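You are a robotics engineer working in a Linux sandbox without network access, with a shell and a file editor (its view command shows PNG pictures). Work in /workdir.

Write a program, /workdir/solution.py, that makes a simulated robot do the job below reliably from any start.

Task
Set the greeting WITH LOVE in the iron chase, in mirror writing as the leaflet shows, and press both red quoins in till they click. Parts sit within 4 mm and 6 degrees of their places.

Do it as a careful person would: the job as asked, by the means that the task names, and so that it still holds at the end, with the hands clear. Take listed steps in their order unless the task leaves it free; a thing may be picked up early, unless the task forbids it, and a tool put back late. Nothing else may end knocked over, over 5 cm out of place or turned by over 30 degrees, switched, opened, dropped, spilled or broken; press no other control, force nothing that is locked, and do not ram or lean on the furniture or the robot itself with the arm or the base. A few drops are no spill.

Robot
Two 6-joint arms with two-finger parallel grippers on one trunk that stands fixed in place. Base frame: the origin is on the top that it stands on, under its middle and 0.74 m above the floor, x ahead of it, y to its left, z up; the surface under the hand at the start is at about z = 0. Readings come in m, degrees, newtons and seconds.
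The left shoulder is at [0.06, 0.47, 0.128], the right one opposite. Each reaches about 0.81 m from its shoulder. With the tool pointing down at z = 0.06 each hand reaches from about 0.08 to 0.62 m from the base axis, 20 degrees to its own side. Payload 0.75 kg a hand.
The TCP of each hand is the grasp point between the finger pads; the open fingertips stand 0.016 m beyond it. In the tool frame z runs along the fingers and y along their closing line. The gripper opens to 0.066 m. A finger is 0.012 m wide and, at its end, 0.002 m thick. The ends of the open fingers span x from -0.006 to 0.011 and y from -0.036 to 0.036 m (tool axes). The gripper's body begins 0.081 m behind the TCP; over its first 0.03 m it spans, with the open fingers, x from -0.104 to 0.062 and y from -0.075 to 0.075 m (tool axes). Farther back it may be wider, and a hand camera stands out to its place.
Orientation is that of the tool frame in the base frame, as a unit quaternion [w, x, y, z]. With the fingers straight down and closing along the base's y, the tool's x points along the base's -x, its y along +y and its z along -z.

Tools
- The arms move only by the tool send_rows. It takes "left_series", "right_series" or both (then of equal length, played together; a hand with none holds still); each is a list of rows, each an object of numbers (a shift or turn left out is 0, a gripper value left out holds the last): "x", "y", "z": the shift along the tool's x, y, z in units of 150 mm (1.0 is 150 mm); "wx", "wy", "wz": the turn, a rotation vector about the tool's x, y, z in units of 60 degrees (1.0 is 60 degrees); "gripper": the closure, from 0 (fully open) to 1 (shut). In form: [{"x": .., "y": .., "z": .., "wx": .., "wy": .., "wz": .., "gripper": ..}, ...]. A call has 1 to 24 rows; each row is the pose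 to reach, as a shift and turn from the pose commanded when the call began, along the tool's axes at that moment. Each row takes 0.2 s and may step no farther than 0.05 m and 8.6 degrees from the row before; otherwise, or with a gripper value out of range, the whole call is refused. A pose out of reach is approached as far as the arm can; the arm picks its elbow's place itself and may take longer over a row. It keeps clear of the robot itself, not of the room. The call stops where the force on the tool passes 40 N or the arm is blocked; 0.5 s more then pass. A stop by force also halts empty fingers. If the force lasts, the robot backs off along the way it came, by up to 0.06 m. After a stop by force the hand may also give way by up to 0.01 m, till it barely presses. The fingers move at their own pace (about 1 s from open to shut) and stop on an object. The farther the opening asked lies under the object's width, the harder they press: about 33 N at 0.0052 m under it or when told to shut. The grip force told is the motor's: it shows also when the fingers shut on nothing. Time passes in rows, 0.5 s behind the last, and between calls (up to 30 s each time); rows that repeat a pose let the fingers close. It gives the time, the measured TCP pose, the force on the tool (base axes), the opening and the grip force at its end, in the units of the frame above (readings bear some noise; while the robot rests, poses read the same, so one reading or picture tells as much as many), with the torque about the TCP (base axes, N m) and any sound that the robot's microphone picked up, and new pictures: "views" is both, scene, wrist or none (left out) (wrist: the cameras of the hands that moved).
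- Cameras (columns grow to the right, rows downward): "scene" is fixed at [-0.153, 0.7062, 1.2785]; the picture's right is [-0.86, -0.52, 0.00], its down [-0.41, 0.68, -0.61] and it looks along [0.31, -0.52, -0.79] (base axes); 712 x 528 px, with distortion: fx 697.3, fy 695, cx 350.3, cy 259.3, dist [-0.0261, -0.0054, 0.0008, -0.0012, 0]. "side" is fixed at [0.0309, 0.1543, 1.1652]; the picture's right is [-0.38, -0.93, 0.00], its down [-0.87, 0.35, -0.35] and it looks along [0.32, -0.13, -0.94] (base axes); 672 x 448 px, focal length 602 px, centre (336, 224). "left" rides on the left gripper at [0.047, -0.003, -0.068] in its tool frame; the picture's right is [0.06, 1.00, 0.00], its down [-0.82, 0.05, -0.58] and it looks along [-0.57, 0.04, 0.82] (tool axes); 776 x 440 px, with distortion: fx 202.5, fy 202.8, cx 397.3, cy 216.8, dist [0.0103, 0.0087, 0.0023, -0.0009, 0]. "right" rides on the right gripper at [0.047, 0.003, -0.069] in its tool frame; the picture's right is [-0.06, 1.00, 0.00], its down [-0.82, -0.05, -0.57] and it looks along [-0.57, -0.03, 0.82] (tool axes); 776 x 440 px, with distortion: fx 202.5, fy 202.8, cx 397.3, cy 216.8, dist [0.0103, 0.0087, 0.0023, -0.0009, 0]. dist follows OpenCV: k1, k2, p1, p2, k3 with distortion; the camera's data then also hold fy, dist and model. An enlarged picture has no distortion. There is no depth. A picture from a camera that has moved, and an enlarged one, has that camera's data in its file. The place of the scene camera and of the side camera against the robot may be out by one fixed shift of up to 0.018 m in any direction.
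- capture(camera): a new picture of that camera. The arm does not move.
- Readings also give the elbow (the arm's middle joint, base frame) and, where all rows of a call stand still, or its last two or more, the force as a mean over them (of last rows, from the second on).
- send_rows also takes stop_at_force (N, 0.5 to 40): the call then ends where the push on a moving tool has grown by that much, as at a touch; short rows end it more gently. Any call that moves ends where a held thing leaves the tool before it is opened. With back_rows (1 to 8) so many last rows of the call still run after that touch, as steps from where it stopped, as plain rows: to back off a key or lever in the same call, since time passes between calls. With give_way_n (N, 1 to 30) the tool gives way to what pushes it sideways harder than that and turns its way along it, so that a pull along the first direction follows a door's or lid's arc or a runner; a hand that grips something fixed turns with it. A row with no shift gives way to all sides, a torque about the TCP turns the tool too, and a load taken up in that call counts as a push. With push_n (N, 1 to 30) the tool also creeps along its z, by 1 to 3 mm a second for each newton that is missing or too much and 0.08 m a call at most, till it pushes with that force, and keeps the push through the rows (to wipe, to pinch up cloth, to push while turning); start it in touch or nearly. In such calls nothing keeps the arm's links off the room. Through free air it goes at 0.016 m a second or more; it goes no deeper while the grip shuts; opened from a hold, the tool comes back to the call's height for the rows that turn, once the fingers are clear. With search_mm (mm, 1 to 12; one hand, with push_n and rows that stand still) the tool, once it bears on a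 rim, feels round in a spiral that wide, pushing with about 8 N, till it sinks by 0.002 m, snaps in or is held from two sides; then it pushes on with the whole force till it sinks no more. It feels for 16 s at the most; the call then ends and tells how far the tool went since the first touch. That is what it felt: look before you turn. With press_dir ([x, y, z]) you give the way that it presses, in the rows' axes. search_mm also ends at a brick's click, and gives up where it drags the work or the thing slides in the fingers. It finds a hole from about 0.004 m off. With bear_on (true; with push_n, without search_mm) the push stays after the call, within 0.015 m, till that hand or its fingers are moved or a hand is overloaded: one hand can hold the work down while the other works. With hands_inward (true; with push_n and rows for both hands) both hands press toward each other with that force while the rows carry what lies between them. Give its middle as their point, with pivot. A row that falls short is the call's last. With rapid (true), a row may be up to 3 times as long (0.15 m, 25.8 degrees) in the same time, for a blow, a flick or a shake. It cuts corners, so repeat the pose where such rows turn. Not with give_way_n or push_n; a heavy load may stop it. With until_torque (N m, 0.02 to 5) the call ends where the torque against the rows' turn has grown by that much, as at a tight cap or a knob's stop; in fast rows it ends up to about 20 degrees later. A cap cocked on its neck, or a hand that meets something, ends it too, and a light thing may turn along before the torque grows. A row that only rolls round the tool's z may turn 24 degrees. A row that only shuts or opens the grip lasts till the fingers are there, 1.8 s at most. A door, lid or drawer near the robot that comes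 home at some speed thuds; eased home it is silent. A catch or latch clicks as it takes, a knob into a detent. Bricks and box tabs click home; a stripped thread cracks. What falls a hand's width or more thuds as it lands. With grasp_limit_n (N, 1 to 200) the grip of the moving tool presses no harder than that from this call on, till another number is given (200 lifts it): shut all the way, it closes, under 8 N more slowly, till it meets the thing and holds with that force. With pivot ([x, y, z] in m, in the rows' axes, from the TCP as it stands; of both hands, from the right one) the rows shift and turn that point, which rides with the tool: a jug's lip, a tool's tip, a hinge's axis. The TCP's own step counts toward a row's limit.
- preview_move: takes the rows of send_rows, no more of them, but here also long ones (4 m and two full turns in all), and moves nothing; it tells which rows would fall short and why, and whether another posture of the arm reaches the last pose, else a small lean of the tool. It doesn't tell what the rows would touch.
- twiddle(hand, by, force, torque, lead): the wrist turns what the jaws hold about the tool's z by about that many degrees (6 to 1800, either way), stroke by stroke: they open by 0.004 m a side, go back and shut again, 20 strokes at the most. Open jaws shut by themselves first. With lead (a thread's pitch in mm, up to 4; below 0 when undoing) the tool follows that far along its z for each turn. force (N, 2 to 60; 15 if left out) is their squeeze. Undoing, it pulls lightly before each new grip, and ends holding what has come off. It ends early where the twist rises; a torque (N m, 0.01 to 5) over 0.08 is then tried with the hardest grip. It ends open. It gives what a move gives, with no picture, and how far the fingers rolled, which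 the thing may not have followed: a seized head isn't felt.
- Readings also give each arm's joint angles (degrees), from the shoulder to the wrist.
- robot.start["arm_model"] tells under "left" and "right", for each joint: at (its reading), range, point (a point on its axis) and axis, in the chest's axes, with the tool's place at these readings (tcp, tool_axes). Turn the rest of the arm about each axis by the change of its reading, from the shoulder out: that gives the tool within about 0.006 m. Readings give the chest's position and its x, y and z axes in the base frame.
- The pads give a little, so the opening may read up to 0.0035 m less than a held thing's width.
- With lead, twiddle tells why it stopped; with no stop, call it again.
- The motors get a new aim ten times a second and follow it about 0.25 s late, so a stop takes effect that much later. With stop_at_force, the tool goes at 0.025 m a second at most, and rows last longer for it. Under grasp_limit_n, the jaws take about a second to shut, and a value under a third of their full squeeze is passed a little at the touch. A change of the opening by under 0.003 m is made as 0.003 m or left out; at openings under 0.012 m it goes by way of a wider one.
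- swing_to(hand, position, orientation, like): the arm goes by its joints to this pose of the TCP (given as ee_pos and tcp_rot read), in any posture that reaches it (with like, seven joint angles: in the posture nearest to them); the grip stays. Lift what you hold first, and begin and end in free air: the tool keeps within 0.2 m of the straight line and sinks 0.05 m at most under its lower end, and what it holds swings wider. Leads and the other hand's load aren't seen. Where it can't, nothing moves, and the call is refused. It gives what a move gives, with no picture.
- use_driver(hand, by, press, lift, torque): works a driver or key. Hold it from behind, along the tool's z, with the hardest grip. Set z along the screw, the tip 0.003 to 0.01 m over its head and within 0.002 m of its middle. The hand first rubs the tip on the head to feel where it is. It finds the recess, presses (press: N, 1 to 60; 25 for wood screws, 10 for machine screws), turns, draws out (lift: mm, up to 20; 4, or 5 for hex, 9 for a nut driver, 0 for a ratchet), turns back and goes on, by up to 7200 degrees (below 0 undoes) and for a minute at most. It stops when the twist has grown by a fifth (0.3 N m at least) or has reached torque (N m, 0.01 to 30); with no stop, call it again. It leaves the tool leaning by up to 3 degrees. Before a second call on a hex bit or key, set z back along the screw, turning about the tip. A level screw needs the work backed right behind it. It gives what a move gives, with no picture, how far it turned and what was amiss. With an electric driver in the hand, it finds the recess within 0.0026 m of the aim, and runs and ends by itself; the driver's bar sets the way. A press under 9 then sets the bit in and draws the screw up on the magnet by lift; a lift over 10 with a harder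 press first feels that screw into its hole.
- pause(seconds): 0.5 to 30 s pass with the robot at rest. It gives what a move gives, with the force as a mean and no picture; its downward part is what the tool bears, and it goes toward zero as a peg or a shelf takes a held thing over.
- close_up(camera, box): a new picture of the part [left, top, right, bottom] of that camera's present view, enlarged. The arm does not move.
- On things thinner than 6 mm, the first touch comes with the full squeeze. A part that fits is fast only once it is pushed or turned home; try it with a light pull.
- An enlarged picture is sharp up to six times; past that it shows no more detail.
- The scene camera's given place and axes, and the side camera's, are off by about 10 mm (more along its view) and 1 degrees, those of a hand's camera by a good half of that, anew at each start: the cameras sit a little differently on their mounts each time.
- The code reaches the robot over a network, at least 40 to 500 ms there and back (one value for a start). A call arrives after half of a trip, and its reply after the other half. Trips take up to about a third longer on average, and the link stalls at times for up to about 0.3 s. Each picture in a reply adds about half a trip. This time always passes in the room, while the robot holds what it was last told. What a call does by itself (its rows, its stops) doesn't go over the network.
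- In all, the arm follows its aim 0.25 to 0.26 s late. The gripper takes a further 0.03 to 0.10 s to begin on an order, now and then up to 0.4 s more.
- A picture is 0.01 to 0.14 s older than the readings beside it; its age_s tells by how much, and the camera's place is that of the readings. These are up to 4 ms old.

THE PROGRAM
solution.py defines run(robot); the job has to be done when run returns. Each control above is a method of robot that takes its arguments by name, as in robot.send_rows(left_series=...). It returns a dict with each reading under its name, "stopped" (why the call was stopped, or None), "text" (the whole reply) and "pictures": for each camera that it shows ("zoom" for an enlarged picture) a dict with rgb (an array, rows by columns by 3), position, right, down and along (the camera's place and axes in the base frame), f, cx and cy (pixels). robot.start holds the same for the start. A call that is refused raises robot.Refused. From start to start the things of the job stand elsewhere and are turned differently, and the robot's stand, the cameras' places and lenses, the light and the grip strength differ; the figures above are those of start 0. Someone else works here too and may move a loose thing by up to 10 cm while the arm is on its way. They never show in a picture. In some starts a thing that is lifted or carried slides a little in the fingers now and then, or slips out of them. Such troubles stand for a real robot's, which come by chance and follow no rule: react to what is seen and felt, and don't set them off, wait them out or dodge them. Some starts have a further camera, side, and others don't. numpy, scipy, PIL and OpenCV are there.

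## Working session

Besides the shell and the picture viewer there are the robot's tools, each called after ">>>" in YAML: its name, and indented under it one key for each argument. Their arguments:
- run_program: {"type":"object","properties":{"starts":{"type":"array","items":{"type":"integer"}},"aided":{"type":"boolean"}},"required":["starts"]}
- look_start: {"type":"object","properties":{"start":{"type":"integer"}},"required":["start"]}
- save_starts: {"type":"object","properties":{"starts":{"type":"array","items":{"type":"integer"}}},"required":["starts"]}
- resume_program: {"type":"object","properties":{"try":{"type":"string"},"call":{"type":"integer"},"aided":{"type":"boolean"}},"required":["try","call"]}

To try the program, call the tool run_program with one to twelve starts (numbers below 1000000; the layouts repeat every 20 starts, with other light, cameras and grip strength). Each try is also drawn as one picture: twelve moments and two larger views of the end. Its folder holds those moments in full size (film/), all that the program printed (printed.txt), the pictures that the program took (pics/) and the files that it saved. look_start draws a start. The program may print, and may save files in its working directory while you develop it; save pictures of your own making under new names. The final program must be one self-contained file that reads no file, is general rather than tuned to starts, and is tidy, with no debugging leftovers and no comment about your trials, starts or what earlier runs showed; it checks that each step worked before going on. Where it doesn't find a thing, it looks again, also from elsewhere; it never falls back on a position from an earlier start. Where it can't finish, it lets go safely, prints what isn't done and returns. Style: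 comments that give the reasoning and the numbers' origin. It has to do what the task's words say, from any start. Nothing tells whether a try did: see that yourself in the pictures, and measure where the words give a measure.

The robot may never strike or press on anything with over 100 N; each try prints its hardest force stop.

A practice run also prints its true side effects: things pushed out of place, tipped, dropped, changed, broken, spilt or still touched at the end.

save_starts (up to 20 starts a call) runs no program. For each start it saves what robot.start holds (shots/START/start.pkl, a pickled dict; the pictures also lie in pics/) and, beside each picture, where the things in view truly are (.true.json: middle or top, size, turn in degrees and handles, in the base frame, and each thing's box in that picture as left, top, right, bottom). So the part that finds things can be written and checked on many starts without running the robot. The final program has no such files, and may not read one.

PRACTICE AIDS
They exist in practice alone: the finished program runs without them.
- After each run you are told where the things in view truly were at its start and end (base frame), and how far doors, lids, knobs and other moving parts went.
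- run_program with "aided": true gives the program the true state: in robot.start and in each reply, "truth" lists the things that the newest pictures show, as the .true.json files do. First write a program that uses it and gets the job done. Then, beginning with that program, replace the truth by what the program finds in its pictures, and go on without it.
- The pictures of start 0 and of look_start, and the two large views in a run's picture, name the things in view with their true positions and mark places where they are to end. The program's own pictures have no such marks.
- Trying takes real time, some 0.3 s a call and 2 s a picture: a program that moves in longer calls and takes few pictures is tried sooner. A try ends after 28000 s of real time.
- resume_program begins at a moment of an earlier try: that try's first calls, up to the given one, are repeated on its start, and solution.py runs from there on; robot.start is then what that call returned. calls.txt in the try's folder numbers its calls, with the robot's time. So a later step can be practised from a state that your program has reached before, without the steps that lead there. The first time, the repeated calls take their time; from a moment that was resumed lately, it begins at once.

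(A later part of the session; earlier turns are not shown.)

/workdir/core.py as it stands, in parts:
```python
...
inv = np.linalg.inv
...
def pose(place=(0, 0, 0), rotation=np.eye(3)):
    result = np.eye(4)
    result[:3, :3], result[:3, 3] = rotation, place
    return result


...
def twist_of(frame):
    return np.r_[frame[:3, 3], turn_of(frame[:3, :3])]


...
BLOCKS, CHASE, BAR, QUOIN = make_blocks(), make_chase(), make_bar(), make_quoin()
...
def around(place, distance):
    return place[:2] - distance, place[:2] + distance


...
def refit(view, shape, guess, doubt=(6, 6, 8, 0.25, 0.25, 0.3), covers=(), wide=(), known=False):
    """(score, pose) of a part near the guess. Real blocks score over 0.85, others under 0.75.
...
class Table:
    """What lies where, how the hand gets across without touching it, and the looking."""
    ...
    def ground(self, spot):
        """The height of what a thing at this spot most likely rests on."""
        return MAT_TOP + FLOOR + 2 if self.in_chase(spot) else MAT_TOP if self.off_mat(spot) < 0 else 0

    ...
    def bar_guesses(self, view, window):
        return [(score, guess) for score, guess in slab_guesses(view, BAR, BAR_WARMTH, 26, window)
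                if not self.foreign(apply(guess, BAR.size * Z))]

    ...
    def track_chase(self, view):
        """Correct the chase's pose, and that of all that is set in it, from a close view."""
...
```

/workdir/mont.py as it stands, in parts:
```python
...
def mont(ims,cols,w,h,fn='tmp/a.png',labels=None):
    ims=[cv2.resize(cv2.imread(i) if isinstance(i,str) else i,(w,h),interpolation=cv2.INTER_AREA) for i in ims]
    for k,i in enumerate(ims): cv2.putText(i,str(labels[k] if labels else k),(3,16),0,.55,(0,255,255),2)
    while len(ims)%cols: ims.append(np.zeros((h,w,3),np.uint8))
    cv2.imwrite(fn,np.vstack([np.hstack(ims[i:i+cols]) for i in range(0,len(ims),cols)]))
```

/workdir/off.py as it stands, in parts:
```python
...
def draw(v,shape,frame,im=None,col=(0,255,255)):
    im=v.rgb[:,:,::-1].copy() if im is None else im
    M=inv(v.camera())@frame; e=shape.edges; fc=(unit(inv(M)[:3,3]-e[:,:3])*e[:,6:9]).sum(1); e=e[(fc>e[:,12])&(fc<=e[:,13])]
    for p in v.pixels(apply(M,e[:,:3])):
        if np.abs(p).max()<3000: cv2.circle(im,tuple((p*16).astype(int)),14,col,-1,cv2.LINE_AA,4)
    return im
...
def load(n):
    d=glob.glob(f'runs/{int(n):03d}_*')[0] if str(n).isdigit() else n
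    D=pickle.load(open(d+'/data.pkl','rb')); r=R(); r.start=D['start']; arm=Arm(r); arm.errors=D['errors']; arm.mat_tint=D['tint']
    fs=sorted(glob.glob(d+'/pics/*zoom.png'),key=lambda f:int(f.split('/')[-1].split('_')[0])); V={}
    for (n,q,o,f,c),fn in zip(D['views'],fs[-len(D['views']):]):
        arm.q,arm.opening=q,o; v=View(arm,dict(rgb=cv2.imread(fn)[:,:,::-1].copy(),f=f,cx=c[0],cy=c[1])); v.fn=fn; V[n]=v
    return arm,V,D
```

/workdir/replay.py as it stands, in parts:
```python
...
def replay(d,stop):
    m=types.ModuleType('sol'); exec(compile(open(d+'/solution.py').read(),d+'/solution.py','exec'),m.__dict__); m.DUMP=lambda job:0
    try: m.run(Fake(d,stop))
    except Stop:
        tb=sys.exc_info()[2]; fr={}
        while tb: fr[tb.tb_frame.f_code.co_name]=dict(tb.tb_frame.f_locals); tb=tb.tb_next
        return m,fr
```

```bash
cd /workdir; cat src/p4_shapes.py; cat t29.py; cat replay.py
```

```text
# ---------------------------------------------------------------- the things

# Sizes are measured from enlarged pictures. A thing's origin is the middle of its underside;
# its x runs along the rows of type, its y towards the top of the letters.
# A cue weighs log red, green and blue so that it falls when an edge is crossed outwards.
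DARK, WARM, ORANGE, YELLOW, NO_CUE = np.array([[-1, 0, 0], [1, -1, 0], [1, 0, -1], [0.5, 0.5, -1], [0, 0, 0]])
# Warmth is log red over green, counted from the mat's. Shadow and colour cast barely change it.
IRON_WARMTH, BAR_WARMTH, WOOD_WARMTH = (0.33, 0.6), (0.58, 1.05), 0.66


def rectangle(x0, y0, x1, y1):
    return [(x0, y0), (x1, y0), (x1, y1), (x0, y1)]


def mirrored(right_half):
    return right_half + [(-x, y) for x, y in right_half[::-1] if x]


class Shape:
    """A thing's box and sample points on the edges that a camera can see of it."""

    def __init__(self, name, size, symmetric=False, least=0.72):
        self.name, self.size, self.symmetric = name, np.array(size, float), symmetric
        self.least = least      # the score from which it counts as seen where it is expected
        self.low, self.high = self.size * (-0.5, -0.5, 0), self.size * (0.5, 0.5, 1)
        self.corners = corners(self.low, self.high)
        self.outline = rectangle(*self.low[:2], *self.high[:2])
        self.middle = self.size * (0, 0, 0.5)
        # One row a sample: point, tangent, outward normal, cue, and the least and most
        # cosine between that normal and the line of sight at which the edge shows.
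        self.edges = np.zeros((0, 14))

    def edges_from(self, eye):
        return self.edges

    def add_edge(self, a, b, z, cue, spacing, least=-1, most=1):
        """A level edge from a to b, with the thing on its left."""
        a, b = np.array([a, b], float)
        along = np.r_[unit(b - a), 0]
        count = max(1, round(norm(b - a) / spacing))
        self.edges = np.r_[self.edges, [np.r_[a + (b - a) * (i + 0.5) / count, z, along, np.cross(along, Z),
                                              cue, least, most] for i in range(count)]]

    def add_side(self, a, b, foot, top, cue, spacing, crease=True):
        """An upright side is bounded by its top seen from behind, by its foot from in front."""
        self.add_edge(a, b, top, cue, spacing, most=0)
        self.add_edge(a, b, foot, cue, spacing, least=0)
        if crease:
            self.add_edge(a, b, top, NO_CUE, spacing, least=0.12)

    def add_wall(self, outline, foot, top, cue, spacing, hole=False, crease=True):
        outline = np.array(outline, np.float32)
        if (cv2.contourArea(outline, True) < 0) != hole:
            outline = outline[::-1]
        for a, b in zip(outline, np.roll(outline, -1, 0)):
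            self.add_side(a, b, foot, top, cue, spacing, crease)


class Block(Shape):
    """A block of type: a wooden body 21 mm high with its sign 2 mm proud."""

    def __init__(self, name, width, sign, hole=None, cue=DARK, warmth=0.53, symmetric=False):
        super().__init__(name, (width, 34, 23), symmetric)
        self.cue, self.warmth = cue, warmth
        ink = np.zeros((240, 240), np.float32)      # the sign, at 4 pixels a millimetre
        for outline, inked in ((sign, 1), (hole, 0)):
            if outline is not None:
                self.add_wall(outline, 21, 23, cue, 1.8, hole=not inked, crease=False)
                cv2.fillPoly(ink, [np.round((np.array(outline) + 30) * 4).astype(np.int32)], inked)
        self.ink = cv2.GaussianBlur(ink, (0, 0), 3)

    def ink_at(self, points):
        return cv2.remap(self.ink, ((points[..., :2] + 30) * 4).astype(np.float32), None, cv2.INTER_LINEAR)

    def readable(self, eye):
        return unit(eye - 22 * Z)[2] > 0.25

    def edges_from(self, eye):
        """A block may lie any way up, so its body's outline and creases depend on the eye."""
        size, edges = self.size - 2 * Z, [self.edges] * int(self.readable(eye))
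        for (along, first, second), a, b in itertools.product(((X, Y, Z), (Y, Z, X), (Z, X, Y)), (-1, 1), (-1, 1)):
            centre = (a * first + b * second + Z) * size / 2
            hidden = [normal for normal in (a * first, b * second) if unit(eye - centre) @ normal < 0.03]
            if len(hidden) < 2:
                outward, cue = (hidden[0], ORANGE) if hidden else (first, NO_CUE)
                end = size @ along / 2 - 1.5
                edges.append(np.r_[centre, along, outward, cue, -1, 1]
                             + np.linspace(-end, end, int(end))[:, None] * np.pad(along, (0, 11)))
        return np.concatenate(edges)


def make_blocks():
    """The type as seen from above, so in mirror writing: signs are 30 high, strokes 5.7 wide."""
    t = np.linspace(0, 2 * np.pi, 40, endpoint=False)
    circle, six = np.c_[np.cos(t), np.sin(t)], np.arange(6) * 60 * DEG
    hexagon = np.c_[np.cos(six), np.sin(six)]
    heart = 0.8125 * np.c_[16 * np.sin(t) ** 3,
                           13 * np.cos(t) - 5 * np.cos(2 * t) - 2 * np.cos(3 * t) - np.cos(4 * t)]
    half_n = [(13.5, 15), (7.8, 15), (-7.8, -6), (-7.8, 15), (-13.5, 15)]
    blocks = [
        Block('W', 40, mirrored([(3.1, 15), (7.8, -2.3), (11.7, 15), (18, 15), (11.2, -15),
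                                 (4.9, -15), (0, 3.1)])),
        Block('I', 16, mirrored([(6, 15), (6, 9.3), (2.85, 9.3), (2.85, -9.3), (6, -9.3), (6, -15)]),
              symmetric=True),
        Block('T', 29, mirrored([(12.5, 15), (12.5, 9.3), (2.85, 9.3), (2.85, -15)])),
        Block('H', 31, mirrored([(7.8, 2.85), (7.8, 15), (13.5, 15), (13.5, -15), (7.8, -15),
                                 (7.8, -2.85)]), symmetric=True),
        Block('hexagon', 34, 15 * hexagon, 10.7 * hexagon, ORANGE, 0.97, symmetric=True),
        Block('heart', 30, heart + (0, 2.1), cue=WARM, warmth=1.3),
        Block('L', 24, [(4.3, 15), (10, 15), (10, -15), (-10, -15), (-10, -9.3), (4.3, -9.3)]),
        Block('O', 36, circle * (16, 15), circle * (10.3, 9.3), symmetric=True),
        Block('V', 33, mirrored([(0, -6.7), (8.2, 15), (14.5, 15), (3.15, -15)])),
        Block('E', 27, [(-11.5, 15), (11.5, 15), (11.5, -15), (-11.5, -15), (-11.5, -9.3), (5.8, -9.3),
                        (5.8, -2.85), (-7.9, -2.85), (-7.9, 2.85), (5.8, 2.85), (5.8, 9.3), (-11.5, 9.3)]),
        # Spare type, known so that it is told apart and left alone.
        Block('F', 26, [(-11, 15), (11, 15), (11, -15), (5.3, -15), (5.3, -2.85), (-7.5, -2.85),
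                        (-7.5, 2.85), (5.3, 2.85), (5.3, 9.3), (-11, 9.3)]),
        Block('K', 28, [(12, 15), (12, -15), (6.3, -15), (6.3, -3.3), (-5.8, -15), (-12, -15), (3.3, 0),
                        (-12, 15), (-5.8, 15), (6.3, 3.3), (6.3, 15)]),
        Block('N', 31, half_n + [(-x, -y) for x, y in half_n], symmetric=True)]
    return {block.name: block for block in blocks}


def make_chase():
    chase = Shape('chase', (202, 120.8, 16))
    chase.add_wall(chase.outline, 0, RIM, WARM, 5)
    chase.add_wall(mirrored([(END, SIDE), (END, NOTCH), (95.6, NOTCH), (95.6, -NOTCH), (END, -NOTCH),
                             (END, -SIDE)]), FLOOR, RIM, NO_CUE, 4, hole=True)
    for side in (-1, 1):
        chase.add_wall(rectangle(-84.5, side * 16.3, -68.3, side * 42.7), FLOOR, FLOOR, WARM, 2.5, crease=False)
    return chase


def make_bar():
    bar = Shape('bar', (189, 24, 11), symmetric=True, least=0.4)
    bar.add_wall(bar.outline, 0, 11, YELLOW, 2.5)      # iron and mat are equally little yellow
    return bar


def make_quoin():
    """A red body 18 mm wide between two mirror-bright plates that end 1 mm below its top."""
    quoin = Shape('quoin', (22, 33, 19), symmetric=True, least=0.45)
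    for s in (-1, 1):
        quoin.add_side((8 * s, 16.5 * s), (-8 * s, 16.5 * s), 0, 19, WARM, 1)
        quoin.add_edge((9 * s, -15 * s), (9 * s, 15 * s), 19, WARM, 1.5, most=0)
        quoin.add_edge((9 * s, -15 * s), (9 * s, 15 * s), 18, WARM, 1.5, least=0)
        quoin.add_edge((11 * s, -14 * s), (11 * s, 14 * s), 18, NO_CUE, 1.5)
    return quoin


# In the chase: height of floor and rim, half the room inside, half the notches' width.
FLOOR, RIM, END, SIDE, NOTCH = 7.0, 16.0, 87.5, 47.14, 12.55
ROW = (12 + SIDE) / 2       # y of a row's middle
MARKS = [(-76.4, side * ROW, FLOOR) for side in (-1, 1)]     # the red patches for the quoins
HALF_TURN = pose(rotation=turn(np.pi * Z))
BLOCKS, CHASE, BAR, QUOIN = make_blocks(), make_chase(), make_bar(), make_quoin()
ROLL_OVER = pose(QUOIN.size * Z, turn(np.pi * X))      # a quoin's pose on its head in the same place
MAT_TOP = 9.0


def resting(shape, spot, axes, ground=MAT_TOP):
    """The pose of a thing with these axes that rests on the ground at the spot."""
    low = ((shape.corners - shape.middle) @ axes.T)[:, 2].min()
    return pose((*spot[:2], ground - low), axes) @ pose(-shape.middle)



from replay import *
import numpy as np
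m,fr=replay('runs/028_start9',353)
globals().update({k:v for k,v in m.__dict__.items() if not k.startswith('__')})
job=fr['work']['self']; T=job.table; arm=job.arm
pickle.dump((arm.q,T.hold),open('tmp/st.pkl','wb'))
import traceback
orig=T.travel
def tv(goal,opening=None):
    skin=np.r_[hand_skin(66),apply(T.hold,T.held.shape.corners)]; boxes=T.obstacles()+[slab(40)]
    print('goal',goal,arm.solve(goal)/DEG,[room(apply(e,skin),boxes) for e in (arm.tool(),goal)])
    for route in list(T.routes(arm.tool(),goal,skin)):
        P=[q for q in map(arm.solve,route) if q is not None]+[arm.posture(goal)]
        path=arm.path(P); r=[room(apply(arm.tool(q),skin),boxes) for q in path]; k=np.argmin(r)
        print(len(route),len(P)-1,len(path),k,round(min(r)),np.argmin([room(apply(arm.tool(path[k]),skin),[b]) for b in boxes]),arm.tool(path[k])[:3,3])
    raise SystemExit
T.travel=tv; T.permits=lambda *a,**k:True; arm.set_opening=lambda o:0
job.free_hand()
"""replay a recorded run offline with its own solution.py; stops at a call with a breakpoint-like exception"""
import os,sys,glob,pickle,cv2,types
os.environ['LOGF']='tmp/replay_log.txt'
class Stop(BaseException): pass
class Fake:
    class Refused(Exception): pass
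    def __init__(s,d,stop):
        D=pickle.load(open(d+'/data.pkl','rb')); s.start=D['start']; s.rec=D['rec']; s.i=s.n=0; s.stop=stop
        fs=sorted(glob.glob(d+'/pics/*zoom.png'),key=lambda f:int(f.split('/')[-1].split('_')[0])); s.fs=fs[-len(D['views']):]
    def __getattr__(s,k):
        def g(**kw):
            if s.n>=s.stop: raise Stop
            name,r=s.rec[s.i]; s.i+=1; assert name==k,(s.n,name,k)
            if isinstance(r,str): raise s.Refused(r)
            s.n+=1
            if k=='close_up': r['pictures']['zoom']['rgb']=cv2.imread(s.fs.pop(0))[:,:,::-1].copy()
            return r
        return g
def replay(d,stop):
    m=types.ModuleType('sol'); exec(compile(open(d+'/solution.py').read(),d+'/solution.py','exec'),m.__dict__); m.DUMP=lambda job:0
    try: m.run(Fake(d,stop))
    except Stop:
        tb=sys.exc_info()[2]; fr={}
        while tb: fr[tb.tb_frame.f_code.co_name]=dict(tb.tb_frame.f_locals); tb=tb.tb_next
        return m,fr
```

```bash
cd /workdir; cat src/p5_find.py
```

```text
# ---------------------------------------------------------------- finding things

SIGN_HEIGHT = 29    # between that of a sign on the mat and one on the bare table
NEARLY_KNOWN = (5, 5, 5, 0.15, 0.15, 0.15)      # how far a pose from an earlier view may be out
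FOUND = 0.78        # a block's score from which it is taken note of


def edge_hits(view, mask, edges, to_camera, reach):
    """Search across each visible model edge, up to `reach` mm, for the edge in the picture."""
    facing = (unit(inv(to_camera)[:3, 3] - edges[:, :3]) * edges[:, 6:9]).sum(1)
    pixels = view.pixels(apply(to_camera, edges[:, :3]))
    column, row = np.clip(pixels, 0, (view.width - 1, view.height - 1)).astype(int).T
    use = (facing > edges[:, 12]) & (facing <= edges[:, 13]) & (mask[row, column] > 0)
    if reach > 1.5:         # far from the answer, only edges with a colour cue can be trusted
        use &= edges[:, 9:12].any(1)
    if use.sum() < 4:
        return None
    edges, pixels = edges[use], pixels[use]
    points, cue = edges[:, :3], edges[:, 9:12]
    along, outward = (view.pixels(apply(to_camera, points + 0.1 * edges[:, k:k + 3])) - pixels for k in (3, 6))
    normal = unit(along)[:, ::-1] * (1, -1)
    normal *= np.sign((normal * outward).sum(1, keepdims=True))
    scale = np.median(apply(to_camera, points)[:, 2]) / view.f      # mm a pixel
    radius = max(2.0, reach / scale)
    stride = max(0.5, radius / 16)
    steps = np.arange(-int(radius / stride) - 1, int(radius / stride) + 2) * stride
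    lines = pixels[:, None] + steps[:, None] * normal[:, None]
    colours = np.mean([view.sample(view.rgb, lines + k * unit(along)[:, None]) for k in (-2, 0, 2)], 0)
    slope = np.gradient(colours, axis=1)
    fall = -(np.gradient(np.log(colours + 4), axis=1) * cue[:, None]).sum(2)
    if reach > 1.5:
        strength, least, plenty = fall / stride, 0.015, 0.06
    else:
        strength, least, plenty = norm(slope, axis=2) / stride * (fall >= 0), 1.2, 8.0
    before, at, after = strength[:, :-2], strength[:, 1:-1], strength[:, 2:]
    # Among clear edges the nearest wins.
    merit = ((at >= before) & (at > after) & (at > least)) * at / (at + plenty)
    best = (merit * np.exp(-0.5 * (steps[1:-1] / radius) ** 2)).argmax(1)
    pick = np.arange(len(best)), best
    offset = steps[1:-1][best] + stride * 0.5 * (before - after)[pick] / ((before - 2 * at + after)[pick] - 1e-9)
    found = merit[pick] > 0
    target = (pixels * normal).sum(1) + offset
    return points[found], normal[found], target[found], scale, len(points)


def fit(view, shape, start, doubt, reaches, covers=()):
    """Move a thing's pose until its edges lie on those in the view.

    `doubt` is how far `start` may be out, in the thing's own axes. Returns the pose, the
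    share of its visible edges that were met, and the information matrix of the result.
    """
    frame, share = start, 0.0
    prior = information = np.diag(1 / np.array(doubt, float) ** 2)
    mask, from_base = view.clear(covers), inv(view.camera())
    for reach in reaches:
        hits = edge_hits(view, mask, shape.edges_from(inv(from_base @ frame)[:3, 3]), from_base @ frame, reach)
        if hits is None:
            continue
        points, normal, target, scale, sought = hits
        noise = 0.15 + 0.6 * scale      # the model's own error, and the pixels'
        for _ in range(3):
            to_camera = from_base @ frame
            seen = apply(to_camera, points)
            miss = (target - (view.pixels(seen) * normal).sum(1)) * scale
            across = np.c_[normal, -(normal * seen[:, :2]).sum(1) / seen[:, 2]]
            across = across @ to_camera[:3, :3] * (view.f * scale / seen[:, 2:])
            slope = np.c_[across, np.cross(points, across)]
            weight = 1 / (1 + (miss / max(reach / 4, 0.7 * noise)) ** 2) / (2 * noise) ** 2
            information = prior + slope.T * weight @ slope
            pull = slope.T * weight @ miss - prior @ twist_of(inv(start) @ frame)
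            frame = frame @ twist(np.linalg.solve(information, pull))
        share = (np.abs(miss) < noise).sum() / max(sought, 30)
    return frame, share, information


def flattened(view, plane, step, window, covers=()):
    """The view laid flat on a plane: its colours' logs, their mask, and each cell's place."""
    xs, ys = (np.arange(low, high, step) for low, high in zip(*window))
    places = apply(plane, np.stack([*np.meshgrid(xs, ys), np.zeros((len(ys), len(xs)))], -1))
    seen = apply(inv(view.camera()), places)
    pixels = view.pixels(seen)
    valid = (view.sample(view.clear(covers), pixels) > 0) & (seen[..., 2] > 1)
    blur = 0.4 * step * view.f / np.median(seen[valid][:, 2]) if valid.any() else 1
    return np.log(view.sample(cv2.GaussianBlur(view.rgb, (0, 0), blur), pixels) + np.float32(4)), valid, places


def overhead(view, height, step, window, covers=()):
    return flattened(view, pose(height * Z), step, window, covers)


def around(place, distance):
    return place[:2] - distance, place[:2] + distance


def turned_grid(radius, step, yaw):
    """The cells of a square patch, in the axes of a thing that is turned by yaw."""
    ticks = np.arange(-int(radius / step), int(radius / step) + 1) * step
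    return np.stack(np.meshgrid(ticks, ticks), -1) @ turn(yaw * Z)[:2, :2]


def peaks(score, least, apart):
    """Cells that are the best within `apart` cells, best first."""
    best = cv2.dilate(score, np.ones((2 * apart + 1,) * 2, np.uint8))
    cells = np.argwhere((score >= best) & (score > least))
    return [tuple(cell) for cell in cells[np.argsort(-score[tuple(cells.T)])]]


def slab_guesses(view, shape, warmth, height, window):
    """(score, pose) where a dark rectangle of the shape's size, within this range of warmth, stands out."""
    step = min(shape.size[1] / 8, 5)
    logs, valid, places = overhead(view, height, step, window)
    warm = view.warmth(logs)
    mat = logs[valid & (np.abs(warm) < 0.17), 1]
    # Iron and walnut are darker than the mat; the table and the leaflet are far lighter.
    dark = logs[..., 1] < (np.median(mat) + 0.3 if len(mat) else np.inf)
    evidence = (2.0 * (dark & (warm > warmth[0]) & (warm < warmth[1])) - 1) * valid
    yaws = np.arange(0, 180, 4) * DEG
    scores = []
    for yaw in yaws:
        beyond = np.abs(turned_grid(130, step, yaw)) - shape.high[:2]
        inside = (beyond < 0).all(2)
        ends, sides = ((beyond[..., k] > 3) & (beyond[..., k] < 14) & (beyond[..., 1 - k] < 0) for k in (0, 1))
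        kernel = 0.5 * inside / inside.sum() - 0.25 * ends / ends.sum() - 0.25 * sides / sides.sum()
        scores.append(cv2.filter2D(evidence, -1, kernel, borderType=cv2.BORDER_CONSTANT))
    score, best = np.max(scores, 0), np.argmax(scores, 0)
    return [(score[cell], pose(places[cell] - shape.size * Z, turn(yaws[best[cell]] * Z)))
            for cell in peaks(score, 0.3, 12)[:2]]


def refit(view, shape, guess, doubt=(6, 6, 8, 0.25, 0.25, 0.3), covers=(), wide=(), known=False):
    """(score, pose) of a part near the guess. Real blocks score over 0.85, others under 0.75.

    A block whose sign does not show scores by its edges alone, if it is known to be that block.
    """
    frame, share, _ = fit(view, shape, guess, doubt, (*wide, 3, 2, 1.6, 1, 0.6), covers)
    eye = apply(inv(frame), view.camera()[:3, 3])
    if not isinstance(shape, Block):
        return share, frame
    if not shape.readable(eye):
        return share * known, frame
    face = np.stack(np.meshgrid(np.arange(shape.low[0] + 1, shape.high[0] - 0.9, 0.7),
                                np.arange(-16, 16.1, 0.7), 21.0), -1)[:, :, 0]
    pixels = view.pixels(apply(inv(view.camera()) @ frame, face))
    shown = view.sample(view.clear(), pixels) > 0
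    ink = np.max([shape.ink_at(sighted(eye, face, level)) for level in (21, 22, 23)], 0)[shown]
    logs = np.log(view.sample(view.rgb, pixels)[shown] + 4.0)
    if shown.mean() < 0.7 or ink.max() < 0.9 or ink.min() > 0.1:
        return 0.0, frame
    # Under the hand's shadow a black letter shows better by its lack of the wood's colour.
    cues = (DARK, -ORANGE) if shape.cue is DARK else (shape.cue,)
    likeness = max(np.corrcoef(ink, logs @ cue + 1e-6 * ink)[0, 1] for cue in cues)
    off_colour = [abs(np.median(view.warmth(logs[part])) - warmth) - 0.11
                  for part, warmth in ((ink < 0.15, WOOD_WARMTH), (ink > 0.85, shape.warmth))]
    # The sign hardly tells a wrong tilt from the right one; the share of edges met does.
    unmet = 0.15 * (1 - share) + 0.35 * max(0, 0.8 - share)
    return likeness - unmet - 0.8 * np.maximum(off_colour, 0).sum(), frame


def settle(view, shape, guess, doubt, known=False):
    """The best of several refits. One view may suit a wrong tilt nearly as well, so tilts are tried."""
    top = pose(shape.size * Z)
    tilts = (0 * X, 8 * X, -8 * X, 8 * Y, -8 * Y) if isinstance(shape, Block) else [0 * X]
    return best_of(refit(view, shape, guess @ top @ pose(rotation=turn(tilt * DEG)) @ inv(top), doubt, (), wide, known)
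                   for tilt in tilts for wide in ((), (5,)))


def best_of(fits):
    return max(fits, key=lambda entry: entry[0], default=(0.0, None))


class SignFinder:
    """Finds blocks by correlating a flattened view with every sign at every 10 degrees."""
    STEP, RADIUS, HALF = 1.6, 24, 15        # mm a cell; a patch's radius in mm and in cells
    # The ways a sign may face, about 22 degrees apart, down to that of a block on its side.
    ATTITUDES = [turn(k / count * 360 * DEG * Z) @ turn(tilt * DEG * Y)
                 for tilt, count in ((0, 1), (20, 6), (42, 10), (66, 14), (90, 16)) for k in range(count)]

    def __init__(self):
        self.kinds, signs, faces = [], [], []
        for block in BLOCKS.values():
            for yaw in np.arange(0, 180 if block.symmetric else 360, 10) * DEG:
                cells = turned_grid(self.RADIUS, self.STEP, yaw)
                face = (np.abs(cells) < block.high[:2] - 0.5).all(2)
                ink = block.ink_at(cells)
                self.kinds.append((block, yaw))
                signs.append(unit(((ink - ink[face].mean()) * face).ravel()))
                faces.append(face.ravel() / np.sqrt(face.sum()))
        self.signs, self.faces = np.array(signs, np.float32).T, np.array(faces, np.float32).T

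    def patches(self, logs, cue):
        dark = logs @ np.float32(cue)
        dark -= dark.mean()
        shape = (2 * self.HALF + 1,) * 2
        return dark, np.lib.stride_tricks.sliding_window_view(np.pad(dark, self.HALF, 'edge'), shape)

    def correlate(self, patches, kinds=slice(None)):
        patches, faces = patches.reshape(len(patches), -1), self.faces[:, kinds]
        # The small constant keeps plain surfaces from scoring on their grain.
        return patches @ self.signs[:, kinds] / np.sqrt(patches ** 2 @ faces ** 2 * (faces > 0).sum(0)
                                                        - (patches @ faces) ** 2 + 1.0)

    def find(self, view, window):
        """(score, pose, block) of each block that stands about level."""
        logs, valid, places = overhead(view, SIGN_HEIGHT, self.STEP, window)
        dark, patches = self.patches(logs, (0, -0.5, -0.5))     # all signs are dark in green and blue
        lively = cv2.blur(dark ** 2, (15, 15)) - cv2.blur(dark, (15, 15)) ** 2 > 0.09 ** 2
        lively &= cv2.blur(np.float32(logs @ ORANGE > 0.15), (19, 19)) > 0.12     # wood is near
        lively &= cv2.blur(np.float32(valid), (19, 19)) > 0.85
        score = np.zeros(dark.shape, np.float32)
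        cells = np.argwhere(lively)
        for batch in np.array_split(cells, len(cells) // 3000 + 1):
            if len(batch):
                score[tuple(batch.T)] = self.correlate(patches[tuple(batch.T)]).max(1)
        found = []
        for cell in peaks(score, 0.5, 7)[:25]:
            near = cells[np.abs(cells - cell).max(1) <= 4]
            scores = self.correlate(patches[tuple(near.T)])
            tried = []
            for k in np.argsort(-scores.max(0)):
                block, yaw = self.kinds[k]
                if len(tried) == 4 or scores[:, k].max() < score[cell] - 0.2:
                    break
                if any(block is other and abs(wrapped(yaw - angle)) < 25 * DEG for _, _, other, angle in tried):
                    continue
                guess = pose(places[tuple(near[scores[:, k].argmax()])] - 22 * Z, turn(yaw * Z))
                tried.append((*refit(view, block, guess), block, yaw))
            found.append(best_of(tried)[:3])
        return [entry for entry in found if entry[0] > FOUND]

    def askew(self, view, spot, block):
        """(score, pose) of one block whose sign is near the spot, facing any way that shows it."""
        kinds = [k for k, (other, _) in enumerate(self.kinds) if other is block]
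        towards = unit(view.camera()[:3, 3] - spot)
        guesses = []
        for axes in (axes for axes in self.ATTITUDES if axes[:, 2] @ towards > 0.3):
            # The sign's middle is sought within 14 mm of the spot.
            logs, _, places = flattened(view, pose(spot, axes), self.STEP, around(0 * Z, 39))
            inner = (slice(self.HALF, -self.HALF),) * 2
            scores = self.correlate(np.concatenate(self.patches(logs, block.cue)[1][inner]), kinds)
            cell, k = np.unravel_index(scores.argmax(), scores.shape)
            top = pose(places[inner].reshape(-1, 3)[cell], axes @ turn(self.kinds[kinds[k]][1] * Z))
            guesses.append((scores.max(), top @ pose(-22 * Z)))
        guesses.sort(key=lambda entry: -entry[0])
        return best_of(refit(view, block, guess, (9, 9, 9, 0.25, 0.25, 0.3))
                       for score, guess in guesses[:7] if score > 0.5)


def ink_spots(view, window):
    """Places that may be a sign, however it is turned: thin dark strokes, or red, next to wood."""
    logs, valid, places = overhead(view, SIGN_HEIGHT, 1.6, window)
    warm = view.warmth(logs)
    strokes = cv2.morphologyEx(logs[..., 0], cv2.MORPH_BLACKHAT, np.ones((9, 9), np.uint8)) > 0.3
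    ink = cv2.GaussianBlur(np.float32((strokes & (warm > 0.35) | (warm > 0.9)) & valid), (0, 0), 5)
    wood = cv2.blur(np.float32((np.abs(warm - WOOD_WARMTH) < 0.13) & ~strokes), (19, 19))
    return [places[cell] for cell in peaks(ink * (wood > 0.15), 0.12, 9)]


def wood_spots(view, window, covers):
    """Middles of the block-sized patches, outside the covers, that are more orange than their ground."""
    logs, valid, places = overhead(view, 22, 1.6, window, covers)
    orange = cv2.medianBlur(np.float32(logs @ ORANGE), 5)
    raised = cv2.morphologyEx(orange, cv2.MORPH_TOPHAT, np.ones((45, 45), np.uint8)) * valid
    spots = []
    for least in (0.1, 0.6):        # against the bare table, and against the mat
        count, labels = cv2.connectedComponents(cv2.morphologyEx(np.uint8(raised > least), cv2.MORPH_OPEN, np.ones((7, 7))))
        for patch in (places[labels == k] for k in range(1, count)):
            if 130 < len(patch) < 1500 and all(norm(patch.mean(0) - spot) > 4 for spot in spots):
                spots.append(patch.mean(0))
    return spots


def find_bare(view, spot, block, ground):
    """(score, pose) of a block near the spot that lies face down, or with its sign turned away."""
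    eye, fits = view.camera()[:3, 3], []
    for attitude, sweep in ((180 * X, 180), (90 * X, 360), (90 * Y, 360)):
        for yaw in np.arange(0, sweep, 20) * DEG:
            axes = turn(yaw * Z) @ turn(attitude * DEG)
            level = apply(resting(block, spot, axes, ground), block.middle)[2]
            guess = resting(block, sighted(eye, spot, level), axes, ground)
            if axes[:, 2] @ (eye - spot) < 0:
                fits.append(refit(view, block, guess, (8, 8, 8, 0.2, 0.2, 0.2), wide=(6,), known=True))
    score, frame = settle(view, block, best_of(fits)[1], NEARLY_KNOWN, known=True)
    # The upper face has to be plain, for a sign on it would be that of some other block.
    up = nearest_axis(frame[2, :3])
    face = block.middle + block.size * (up / 2 + (1 - np.abs(up)) * box_skin([-0.35] * 3, [0.35] * 3, 0.1))
    colours = view.sample(view.rgb, view.pixels(apply(inv(view.camera()) @ frame, face[None])))
    return score * (np.log(colours[..., 1] + 4.0).std() < 0.2), frame


def redness(warmth):
    return np.clip((warmth - 0.85) / 0.35, 0, 1).astype(np.float32)


def red_spots(view, window):
    """Middles of the patches that are red enough to be part of a quoin."""
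    logs, valid, places = overhead(view, 25, 1.0, window)
    red = (redness(view.warmth(logs)) > 0.15) & valid
    count, labels = cv2.connectedComponents(cv2.morphologyEx(np.uint8(red), cv2.MORPH_CLOSE, np.ones((9, 9))))
    spots = [places[labels == k] for k in range(1, count)]
    return [(spot.min(0) + spot.max(0)) / 2 for spot in spots if 10 < len(spot) < 2500]


def find_quoin(view, spot, ground):
    """(score, pose) of a quoin near the spot, upright or fallen over, by what shows red of it.

    Lying on a plate it shows only a thin red border, which is missing along its foot.
    """
    step, level = 0.7, ground + 20
    eye = view.camera()[:3, 3]
    spot = sighted(eye, spot, level)
    logs, valid, places = overhead(view, level, step, around(spot, 44))
    seen = redness(view.warmth(logs)) * valid
    body = corners((-9, -16.5, 0), (9, 16.5, 19))
    plate = np.array([(x, y, z) for x, z in ((9, 0), (9, 18), (11, 18), (11, 4)) for y in (-15, 15)], float)
    half, best = 42, (0.0, None)

    def paint(canvas, points, value):
        cells = ((sighted(eye, points, level) - spot)[:, :2] / step + half) * 8
        cv2.fillConvexPoly(canvas, cv2.convexHull(np.round(cells).astype(np.int32)), value, cv2.LINE_AA, 3)

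    for attitude, sweep in ((0 * X, 180), (90 * X, 360), (90 * Y, 360)):
        for yaw in np.arange(0, sweep, 6) * DEG:
            frame = resting(QUOIN, spot, turn(yaw * Z) @ turn(attitude * DEG), ground)
            red, whole = np.zeros((2, 2 * half + 1, 2 * half + 1), np.uint8)
            paint(red, apply(frame, body), 255)
            paint(whole, apply(frame, QUOIN.corners), 1)
            for side in (-1, 1):
                if apply(inv(frame), eye)[0] * side > 9:
                    paint(red, apply(frame, plate * (side, 1, 1)), 0)
            red = cv2.GaussianBlur(np.float32(red), (0, 0), 0.8)
            whole = cv2.dilate(whole, np.ones((11, 11), np.uint8)).astype(np.float32)
            energy = cv2.matchTemplate(seen ** 2, whole, cv2.TM_CCORR) + 1
            score = cv2.matchTemplate(seen, red / norm(red), cv2.TM_CCORR) / np.sqrt(energy)
            row, column = np.unravel_index(score.argmax(), score.shape)
            if score.max() > best[0]:
                best = score.max(), pose(places[row + half, column + half] - spot) @ frame
    score, frame = best
    if score > 0.45 and tilt_of(frame) < 45 * DEG:
        frame = refit(view, QUOIN, frame, (4, 4, 3, 0.01, 0.01, 0.2))[1]     # its tilt shows too little
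        if on_its_head(view, frame):
            return score + 0.15, frame @ ROLL_OVER      # scored up, so that no slanting view overrules it
    return score, frame


def on_its_head(view, frame):
    """The plates are 2 mm thick at a quoin's top but only 1 mm at its foot: a sharp view from above tells."""
    sight = view.camera()[:3, 3] - frame[:3, 3]
    if unit(sight)[2] < 0.75 or norm(sight) / view.f > 0.45:
        return False
    steps = np.zeros(2)
    for side in (-1, 1):
        lines = np.stack(np.meshgrid(side * np.array([9.45, 10.45, 11.6]), np.arange(-12, 13), 18), -1)[:, :, 0]
        colours = view.sample(view.rgb, view.pixels(apply(inv(view.camera()) @ frame, lines))).mean(0)
        steps += norm(np.diff(np.log(colours + 4), axis=0), axis=1)
    return steps[0] > max(2.2 * steps[1], 0.8)


def calibrate(arm, sightings, chase):
    """Fit the arm's errors so that all sightings show one chase, lying level on the mat.

    A sighting is (posture, chase in the camera's axes, its information). Returns the chase
    and the root mean square of what is left unexplained, in standard deviations.
    """
    # Expected sizes of the errors. A waist offset would only turn the whole scene.
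    doubt = np.r_[np.array([0.01, 1, 1, 4, 3, 4]) * DEG, 4, 4, 7, [0.6 * DEG] * 3,
                  np.array([0.001, 0.05, 0.1, 0.3, 0.4, 0.001]) * DEG, [0.5 * DEG] * 2, 1]
    # Readings are rounded, so no sighting counts as better than 0.25 mm and 0.1 degrees.
    floor = np.diag([0.25] * 3 + [0.1 * DEG] * 3) ** 2
    whiten = [np.linalg.cholesky(inv(inv(information) + floor)).T for _, _, information in sightings]

    def level(values):
        return pose((*values[21:23], MAT_TOP), turn(values[23] * Z))

    def misses(values):
        arm.errors = values[:21]
        view = [white @ twist_of(inv(arm.tool(q) @ arm.mount() @ seen) @ level(values))
                for (q, seen, _), white in zip(sightings, whiten)]
        return np.r_[np.concatenate(view), values[:21] / doubt]

    start = np.r_[arm.errors, chase[:2, 3], yaw_of(chase)]
    result = least_squares(misses, start, x_scale=np.r_[doubt, 5, 5, 0.05], loss='soft_l1', f_scale=2)
    arm.errors = result.x[:21]
    return level(result.x), np.sqrt(np.mean(result.fun ** 2))
```

```bash
cd /workdir; cat > t30.py <<'E'
from replay import *
import numpy as np
m,fr=replay('runs/030_start17',113)
globals().update({k:v for k,v in m.__dict__.items() if not k.startswith('__')})
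job=fr['work']['self']; T=job.table; arm=job.arm
print(fr.keys())
import off
D=pickle.load(open('runs/030_start17/data.pkl','rb'))
print(len(D['views']))
E
sed -n 108,118p runs/030_start17/calls.txt | cut -c1-150; cat off.py; cat src/dev_log.py
```

```text
108 165.8 s preview_move
109 168.4 s send_rows
110 168.8 s preview_move
111 169.2 s preview_move
112 171.6 s send_rows
113 172.0 s close_up
114 172.8 s preview_move
115 173.2 s preview_move
116 174.9 s send_rows
117 175.3 s close_up
118 176.0 s preview_move
import pickle,glob,json,sys,time
from core import *
from mont import mont
np.set_printoptions(suppress=True,precision=2,linewidth=170)
U=np.r_[1,1,1,[DEG]*3]
class R: pass
def truth(s):
    T={}
    for f in glob.glob(f'shots/{s%20}/pics/*.true.json'):
        for th in json.load(open(f))['things']: T[(th['name'],tuple(th['centre']))]=th
    return list(T.values())
def loadrun(d):
    s=int(d.split('start')[-1]); D=pickle.load(open(d+'/data.pkl','rb')); r=R(); r.start=D.get('start') or pickle.load(open(f'shots/{s}/start.pkl','rb')); arm=Arm(r)
    fs=sorted(glob.glob(d+'/pics/*zoom.png')); V=[]
    for (tag,q,o,f,c),fn in zip(D['views'],fs):
        arm.q,arm.opening=q,o; v=View(arm,dict(rgb=cv2.imread(fn)[:,:,::-1].copy(),f=f,cx=c[0],cy=c[1])); v.tag=tag; v.fn=fn; V.append(v)
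    return arm,V,D,truth(s)
def draw(v,shape,frame,im=None,col=(0,255,255)):
    im=v.rgb[:,:,::-1].copy() if im is None else im
    M=inv(v.camera())@frame; e=shape.edges; fc=(unit(inv(M)[:3,3]-e[:,:3])*e[:,6:9]).sum(1); e=e[(fc>e[:,12])&(fc<=e[:,13])]
    for p in v.pixels(apply(M,e[:,:3])):
        if np.abs(p).max()<3000: cv2.circle(im,tuple((p*16).astype(int)),14,col,-1,cv2.LINE_AA,4)
    return im
WIN=(np.array([20,-680]),np.array([660,200]))
def matlevel(V):
    o=np.concatenate([(np.log(v.rgb[::4,::4]+4.)@WARM).ravel() for v in V]); return np.median(o[o<-.25])
def calib(arm,V,verbose=True):
    S=[v for v in V if v.tag=='survey']; m=arm.mat_tint=matlevel(S); G=[]
    for v in S:
        for sc,g in slab_guesses(v,CHASE,IRON_WARMTH,22,WIN): G.append((sc,v,g))
    G.sort(key=lambda e:-e[0]); res=[]
    for sc,v,g in G[:3]:
        for fl in (0,np.pi):
            f,sh,H=fit([v],CHASE,g@pose(rotation=turn(fl*Z)),(20,20,15,.08,.08,.15),(10,6,3,1.4,.8)); res.append((sh,sc,v,f,H))
    if verbose: print('mat',m,[(round(r[0],2),round(r[1],2)) for r in res])
    sh,sc,v,C,H=max(res,key=lambda r:r[0]); si=[(v.q,inv(v.camera())@C,H)]; ims=[]
    C=calibrate(arm,si,C)
    for v in V:
        if v.tag!='cal': continue
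        f,sh,H=fit([v],CHASE,C,(15,15,10,.06,.06,.1),(16,10,6,3,1.4,.8,.5)); ims.append(draw(v,CHASE,f))
        if verbose: print(round(sh,2),twist_of(inv(C)@f)/U)
        if sh>.4: si.append((v.q,inv(v.camera())@f,H)); C=calibrate(arm,si,C)
    return C,m,si,ims

import core
def load(n):
    d=glob.glob(f'runs/{int(n):03d}_*')[0] if str(n).isdigit() else n
    D=pickle.load(open(d+'/data.pkl','rb')); r=R(); r.start=D['start']; arm=Arm(r); arm.errors=D['errors']; arm.mat_tint=D['tint']
    fs=sorted(glob.glob(d+'/pics/*zoom.png'),key=lambda f:int(f.split('/')[-1].split('_')[0])); V={}
    for (n,q,o,f,c),fn in zip(D['views'],fs[-len(D['views']):]):
        arm.q,arm.opening=q,o; v=View(arm,dict(rgb=cv2.imread(fn)[:,:,::-1].copy(),f=f,cx=c[0],cy=c[1])); v.fn=fn; V[n]=v
    return arm,V,D
import pickle, traceback, time
U6=np.r_[1,1,1,[DEG]*3]
import os
_F=open(os.environ.get('LOGF','log.txt'),'w')
np.set_printoptions(suppress=True,precision=2,linewidth=170)
_S={'robot':None,'n':0,'truth':None,'views':[],'rec':[]}
def LOG(*a):
    a=[round(float(x),2) if isinstance(x,(float,np.floating)) else x for x in a]
    if a[0]=='TROUBLE': _S['tr']=_S.get('tr',0)+1
    print('[%d]'%_S['n'],*a,file=_F); _F.flush()
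def _name(shape): return {'bar':'wooden spacing bar','quoin':'red spring quoin','heart':'heart block','hexagon':'hexagon block'}.get(shape.name,'letter %s block'%shape.name.lower())
def TRUTH(job,thing):
    T=_S['truth']
    if not T: return
    ch=[t for t in T if t['name']=='iron chase']; c=[t for t in T if t['name']==_name(thing.shape)]
    if not ch or not c: return
    C=pose(np.array(ch[0]['centre'])*1000-8*Z,turn(ch[0]['yaw']*DEG*Z)); mine=apply(inv(job.table.chase),thing.middle())
    t=min(c,key=lambda t:norm(apply(inv(C),np.array(t['centre'])*1000)-mine))
    LOG('   truth in chase',apply(inv(C),np.array(t['centre'])*1000),'yaw',t['yaw']-ch[0]['yaw'],'tilt',t['tilt'],'mine',mine,round((yaw_of(thing.frame)-yaw_of(job.table.chase))/DEG),round(tilt_of(thing.frame)/DEG),'chase',ch[0]['centre'],ch[0]['yaw'])
class Spy:
    def __init__(s,r): s._r=r; s.start=r.start; s.Refused=r.Refused
    def __getattr__(s,k):
        f=getattr(s._r,k)
        def g(**kw):
            try: r=f(**kw)
            except s.Refused as e:
                _S['rec'].append((k,str(e))); LOG('   REFUSED',k,str(e)[:200]); raise
            _S['n']+=1
            _S['rec'].append((k,{a:({c:{p:q for p,q in pic.items() if p!='rgb'} for c,pic in b.items()} if a=='pictures' else b) for a,b in r.items()}))
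            if r.get('truth'): _S['truth']=r['truth']
            t=r.get('text','')
            if k=='preview_move':
                if 'short' in t: LOG('   preview',t[t.find('('):][:90])
            elif r.get('stopped') or any(w in t.lower() for w in ('heard','short','reach')):
                LOG('   TEXT',k,(r.get('stopped') or '')[:70],r.get('right_ee_pos'),r.get('right_force'),r.get('right_gripper_width'),[l[:200] for l in t.split('\n') if not l.startswith(('left_','right_','chest','time_s','right joints'))])
            return r
        return g
_photo=photograph
def photograph(arm,points=None,margin=8):
    v=_photo(arm,points,margin); _S['views'].append((_S['n'],v.q,v.opening,v.f,v.centre)); return v
def DUMP(job):
    st={k:v for k,v in job.robot.start.items()}
    pickle.dump(dict(rec=_S['rec'],views=_S['views'],errors=job.arm.errors,tint=job.arm.mat_tint,start=st,chase=job.table.chase,mat=job.table.mat),open('data.pkl','wb'))
```

```bash
cd /workdir; cat > t30.py <<'E'
from off import *
arm,V,D=load('runs/030_start17')
T=Table(arm); T.chase=D['chase']; T.mat=D['mat']; print(T.chase)
T.fixtures+= [T.mat,(pose((2000,0,0)),np.zeros(3),np.ones(3))]
ims=[]
for n in (113,121,126,135,140):
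    v=V[n]; print(n,T.track_chase(v),T.chase[:3,3])
    for score,guess in T.bar_guesses(v,around(T.chase[:3,3],150))[:1]:
        share, frame = refit(v, BAR, guess, (20, 8, 12, 0.003, 0.003, 0.1), wide=(10, 6))
        print(score,share,twist_of(inv(T.chase)@frame)/U, frame[2,3]-T.ground(frame[:3,3]))
        ims.append(draw(v,BAR,frame))
cv2.imwrite('tmp/a.png',mont(ims[:4],2))
E
python3 t30.py; cat mont.py
```

```text
[[   0.56   -0.83    0.    267.62]
 [   0.83    0.56   -0.01 -214.03]
 [   0.      0.01    1.      8.77]
 [   0.      0.      0.      1.  ]]
113 True [ 267.6  -213.87    8.92]
0.7631834157771411 0.9716312056737588 [ 1.04 -0.2   4.33 -0.47  0.21 -0.16] -4.745804829166991
121 True [ 267.74 -213.87    8.67]
0.7633668569906661 0.8819444444444444 [ 1.28 -0.24  3.87 -0.51  0.13 -0.1 ] -5.462883539357758
126 True [ 267.5  -213.77    8.84]
0.749386609090664 0.9448275862068966 [-2.95 -0.41  3.11 -0.49  0.1   0.08] -6.0550185169619635
135 True [ 267.36 -214.18    8.74]
0.752936518267812 0.8920863309352518 [ 1.22 -0.23  4.01 -0.58  0.17 -0.16] -5.247023767609242
140 True [ 267.5  -213.9     8.68]
0.6919800952817003 0.9668874172185431 [-2.82 -0.41  3.44 -0.46  0.16  0.08] -5.892017257901996
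import cv2,numpy as np,sys
def mont(ims,cols,w,h,fn='tmp/a.png',labels=None):
    ims=[cv2.resize(cv2.imread(i) if isinstance(i,str) else i,(w,h),interpolation=cv2.INTER_AREA) for i in ims]
    for k,i in enumerate(ims): cv2.putText(i,str(labels[k] if labels else k),(3,16),0,.55,(0,255,255),2)
    while len(ims)%cols: ims.append(np.zeros((h,w,3),np.uint8))
    cv2.imwrite(fn,np.vstack([np.hstack(ims[i:i+cols]) for i in range(0,len(ims),cols)]))Traceback (most recent call last):
  File "/workdir/t30.py", line 12, in <module>
    cv2.imwrite('tmp/a.png',mont(ims[:4],2))
                            ~~~~^^^^^^^^^^^
TypeError: mont() missing 2 required positional arguments: 'w' and 'h'
```

```bash
cd /workdir; for d in runs/02[3-9]* runs/030*; do echo -n "$d: "; grep -E "bar fit|\] bar \[" $d/log.txt | head -8 | sed -E 's/\[[0-9]+\] bar fit//; s/\[[0-9]+\] bar /=/' | tr -s ' ' | tr '\n' ';' | cut -c1-230; echo; done; sed -i 's/^cv2.imwrite.*/mont(ims[:4],2,776,440)/' t30.py; python3 t30.py >/dev/null
```

```text
runs/023_start4:  0.91 0.89; 0.96 0.75;=[ 0.75 -0.25 0.87 -0.18 0.02 -0.02];

runs/023_start7:  0.92 0.77; 0.96 0.95;=[ 0.76 -0.14 0.79 -0.25 0.01 0.02];

runs/024_start21:  0.91 0.84; 0.94 0.75;=[ 0.07 0.13 1.72 -0.31 -0.02 0.19];

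runs/024_start23:  0.91 0.88; 0.9 0.79;=[ 0.66 0.05 0.79 -0.17 0.1 0.13];

runs/024_start25:  0.92 0.92; 0.92 0.9;=[ 0.18 -0.03 2.12 -0.05 -0.12 -0.03];

runs/024_start26:  0.8 0.9; 0.92 0.9;=[ 0.61 -0.24 0.85 -0.24 -0.17 -0.03];

runs/024_start28:  0.95 0.88; 0.95 0.85;=[ 0.39 -0.11 1.62 -0.04 -0.23 0.03];

runs/024_start30:  0.92 0.8; 0.9 0.8;=[ 0.67 -0.07 0.56 -0.24 0.05 0.04];

runs/025_start31:  0.94 0.81; 0.93 0.95;=[ 0.38 -0.14 1.22 -0.22 -0.09 0. ];

runs/025_start32:  0.91 0.84; 0.89 0.73;=[ 0.34 -0.15 1.89 -0.18 0.07 -0.08]; 0.65 0.56; 0.55 0.87; 0.65 0.49; 0.55 0.61; 0.64 0.56;

runs/025_start34:  0.91 0.81; 0.92 0.78;=[ 0.71 0.18 0.78 -0.13 0.02 0.1 ];

runs/025_start35:  0.93 0.85; 0.95 0.81;=[ 0.7 -0.07 0.62 -0.22 0.03 0.1 ];

runs/025_start38:  0.95 0.79; 0.94 0.83;=[ 0.75 -0.08 0.85 -0.36 0.18 0.03];

runs/025_start39:  0.92 0.87; 0.89 0.8;=[ 0.73 0.21 0.77 -0.14 0.12 0.1 ];

runs/026_start2:  0.92 0.85; 0.9 0.79;=[-0.06 -0.08 1.34 -0.14 0.04 -0.04];

runs/026_start9:  0.93 0.83; 0.97 0.85;=[ 0.76 -0.2 0.92 -0.09 0.06 0.01];

runs/027_start9: 
runs/028_start9:  0.92 0.84; 0.96 0.75;=[ 0.24 -0.22 2.18 -0.09 0.02 -0.06];

runs/029_start9:  0.92 0.83; 0.91 0.66;=[ 0.36 -0.17 2.16 -0.06 0.11 0.05];

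runs/030_start13:  0.93 0.9; 0.9 0.9; 0.93 0.9; 0.91 0.89; 0.93 0.88; 0.93 0.92; 0.94 0.93; 0.92 0.97;

runs/030_start17:  0.92 0.84; 0.77 0.94;=[-0.27 -0.36 -0.12 0.01 0.04 -0.17]; 0.78 0.92; 0.34 0.56; 0.76 0.96; 0.31 0.58; 0.75 0.91;

runs/030_start40:  0.94 0.81; 0.82 0.81; 0.78 0.67;=[-0.25 0.21 2.06 0.03 0.18 -0.03];

runs/030_start41:  0.92 0.78; 0.97 0.95; 0.92 0.85; 0.96 0.85;=[ 0.32 -0.14 2.08 -0.65 -0.02 0.16];
```

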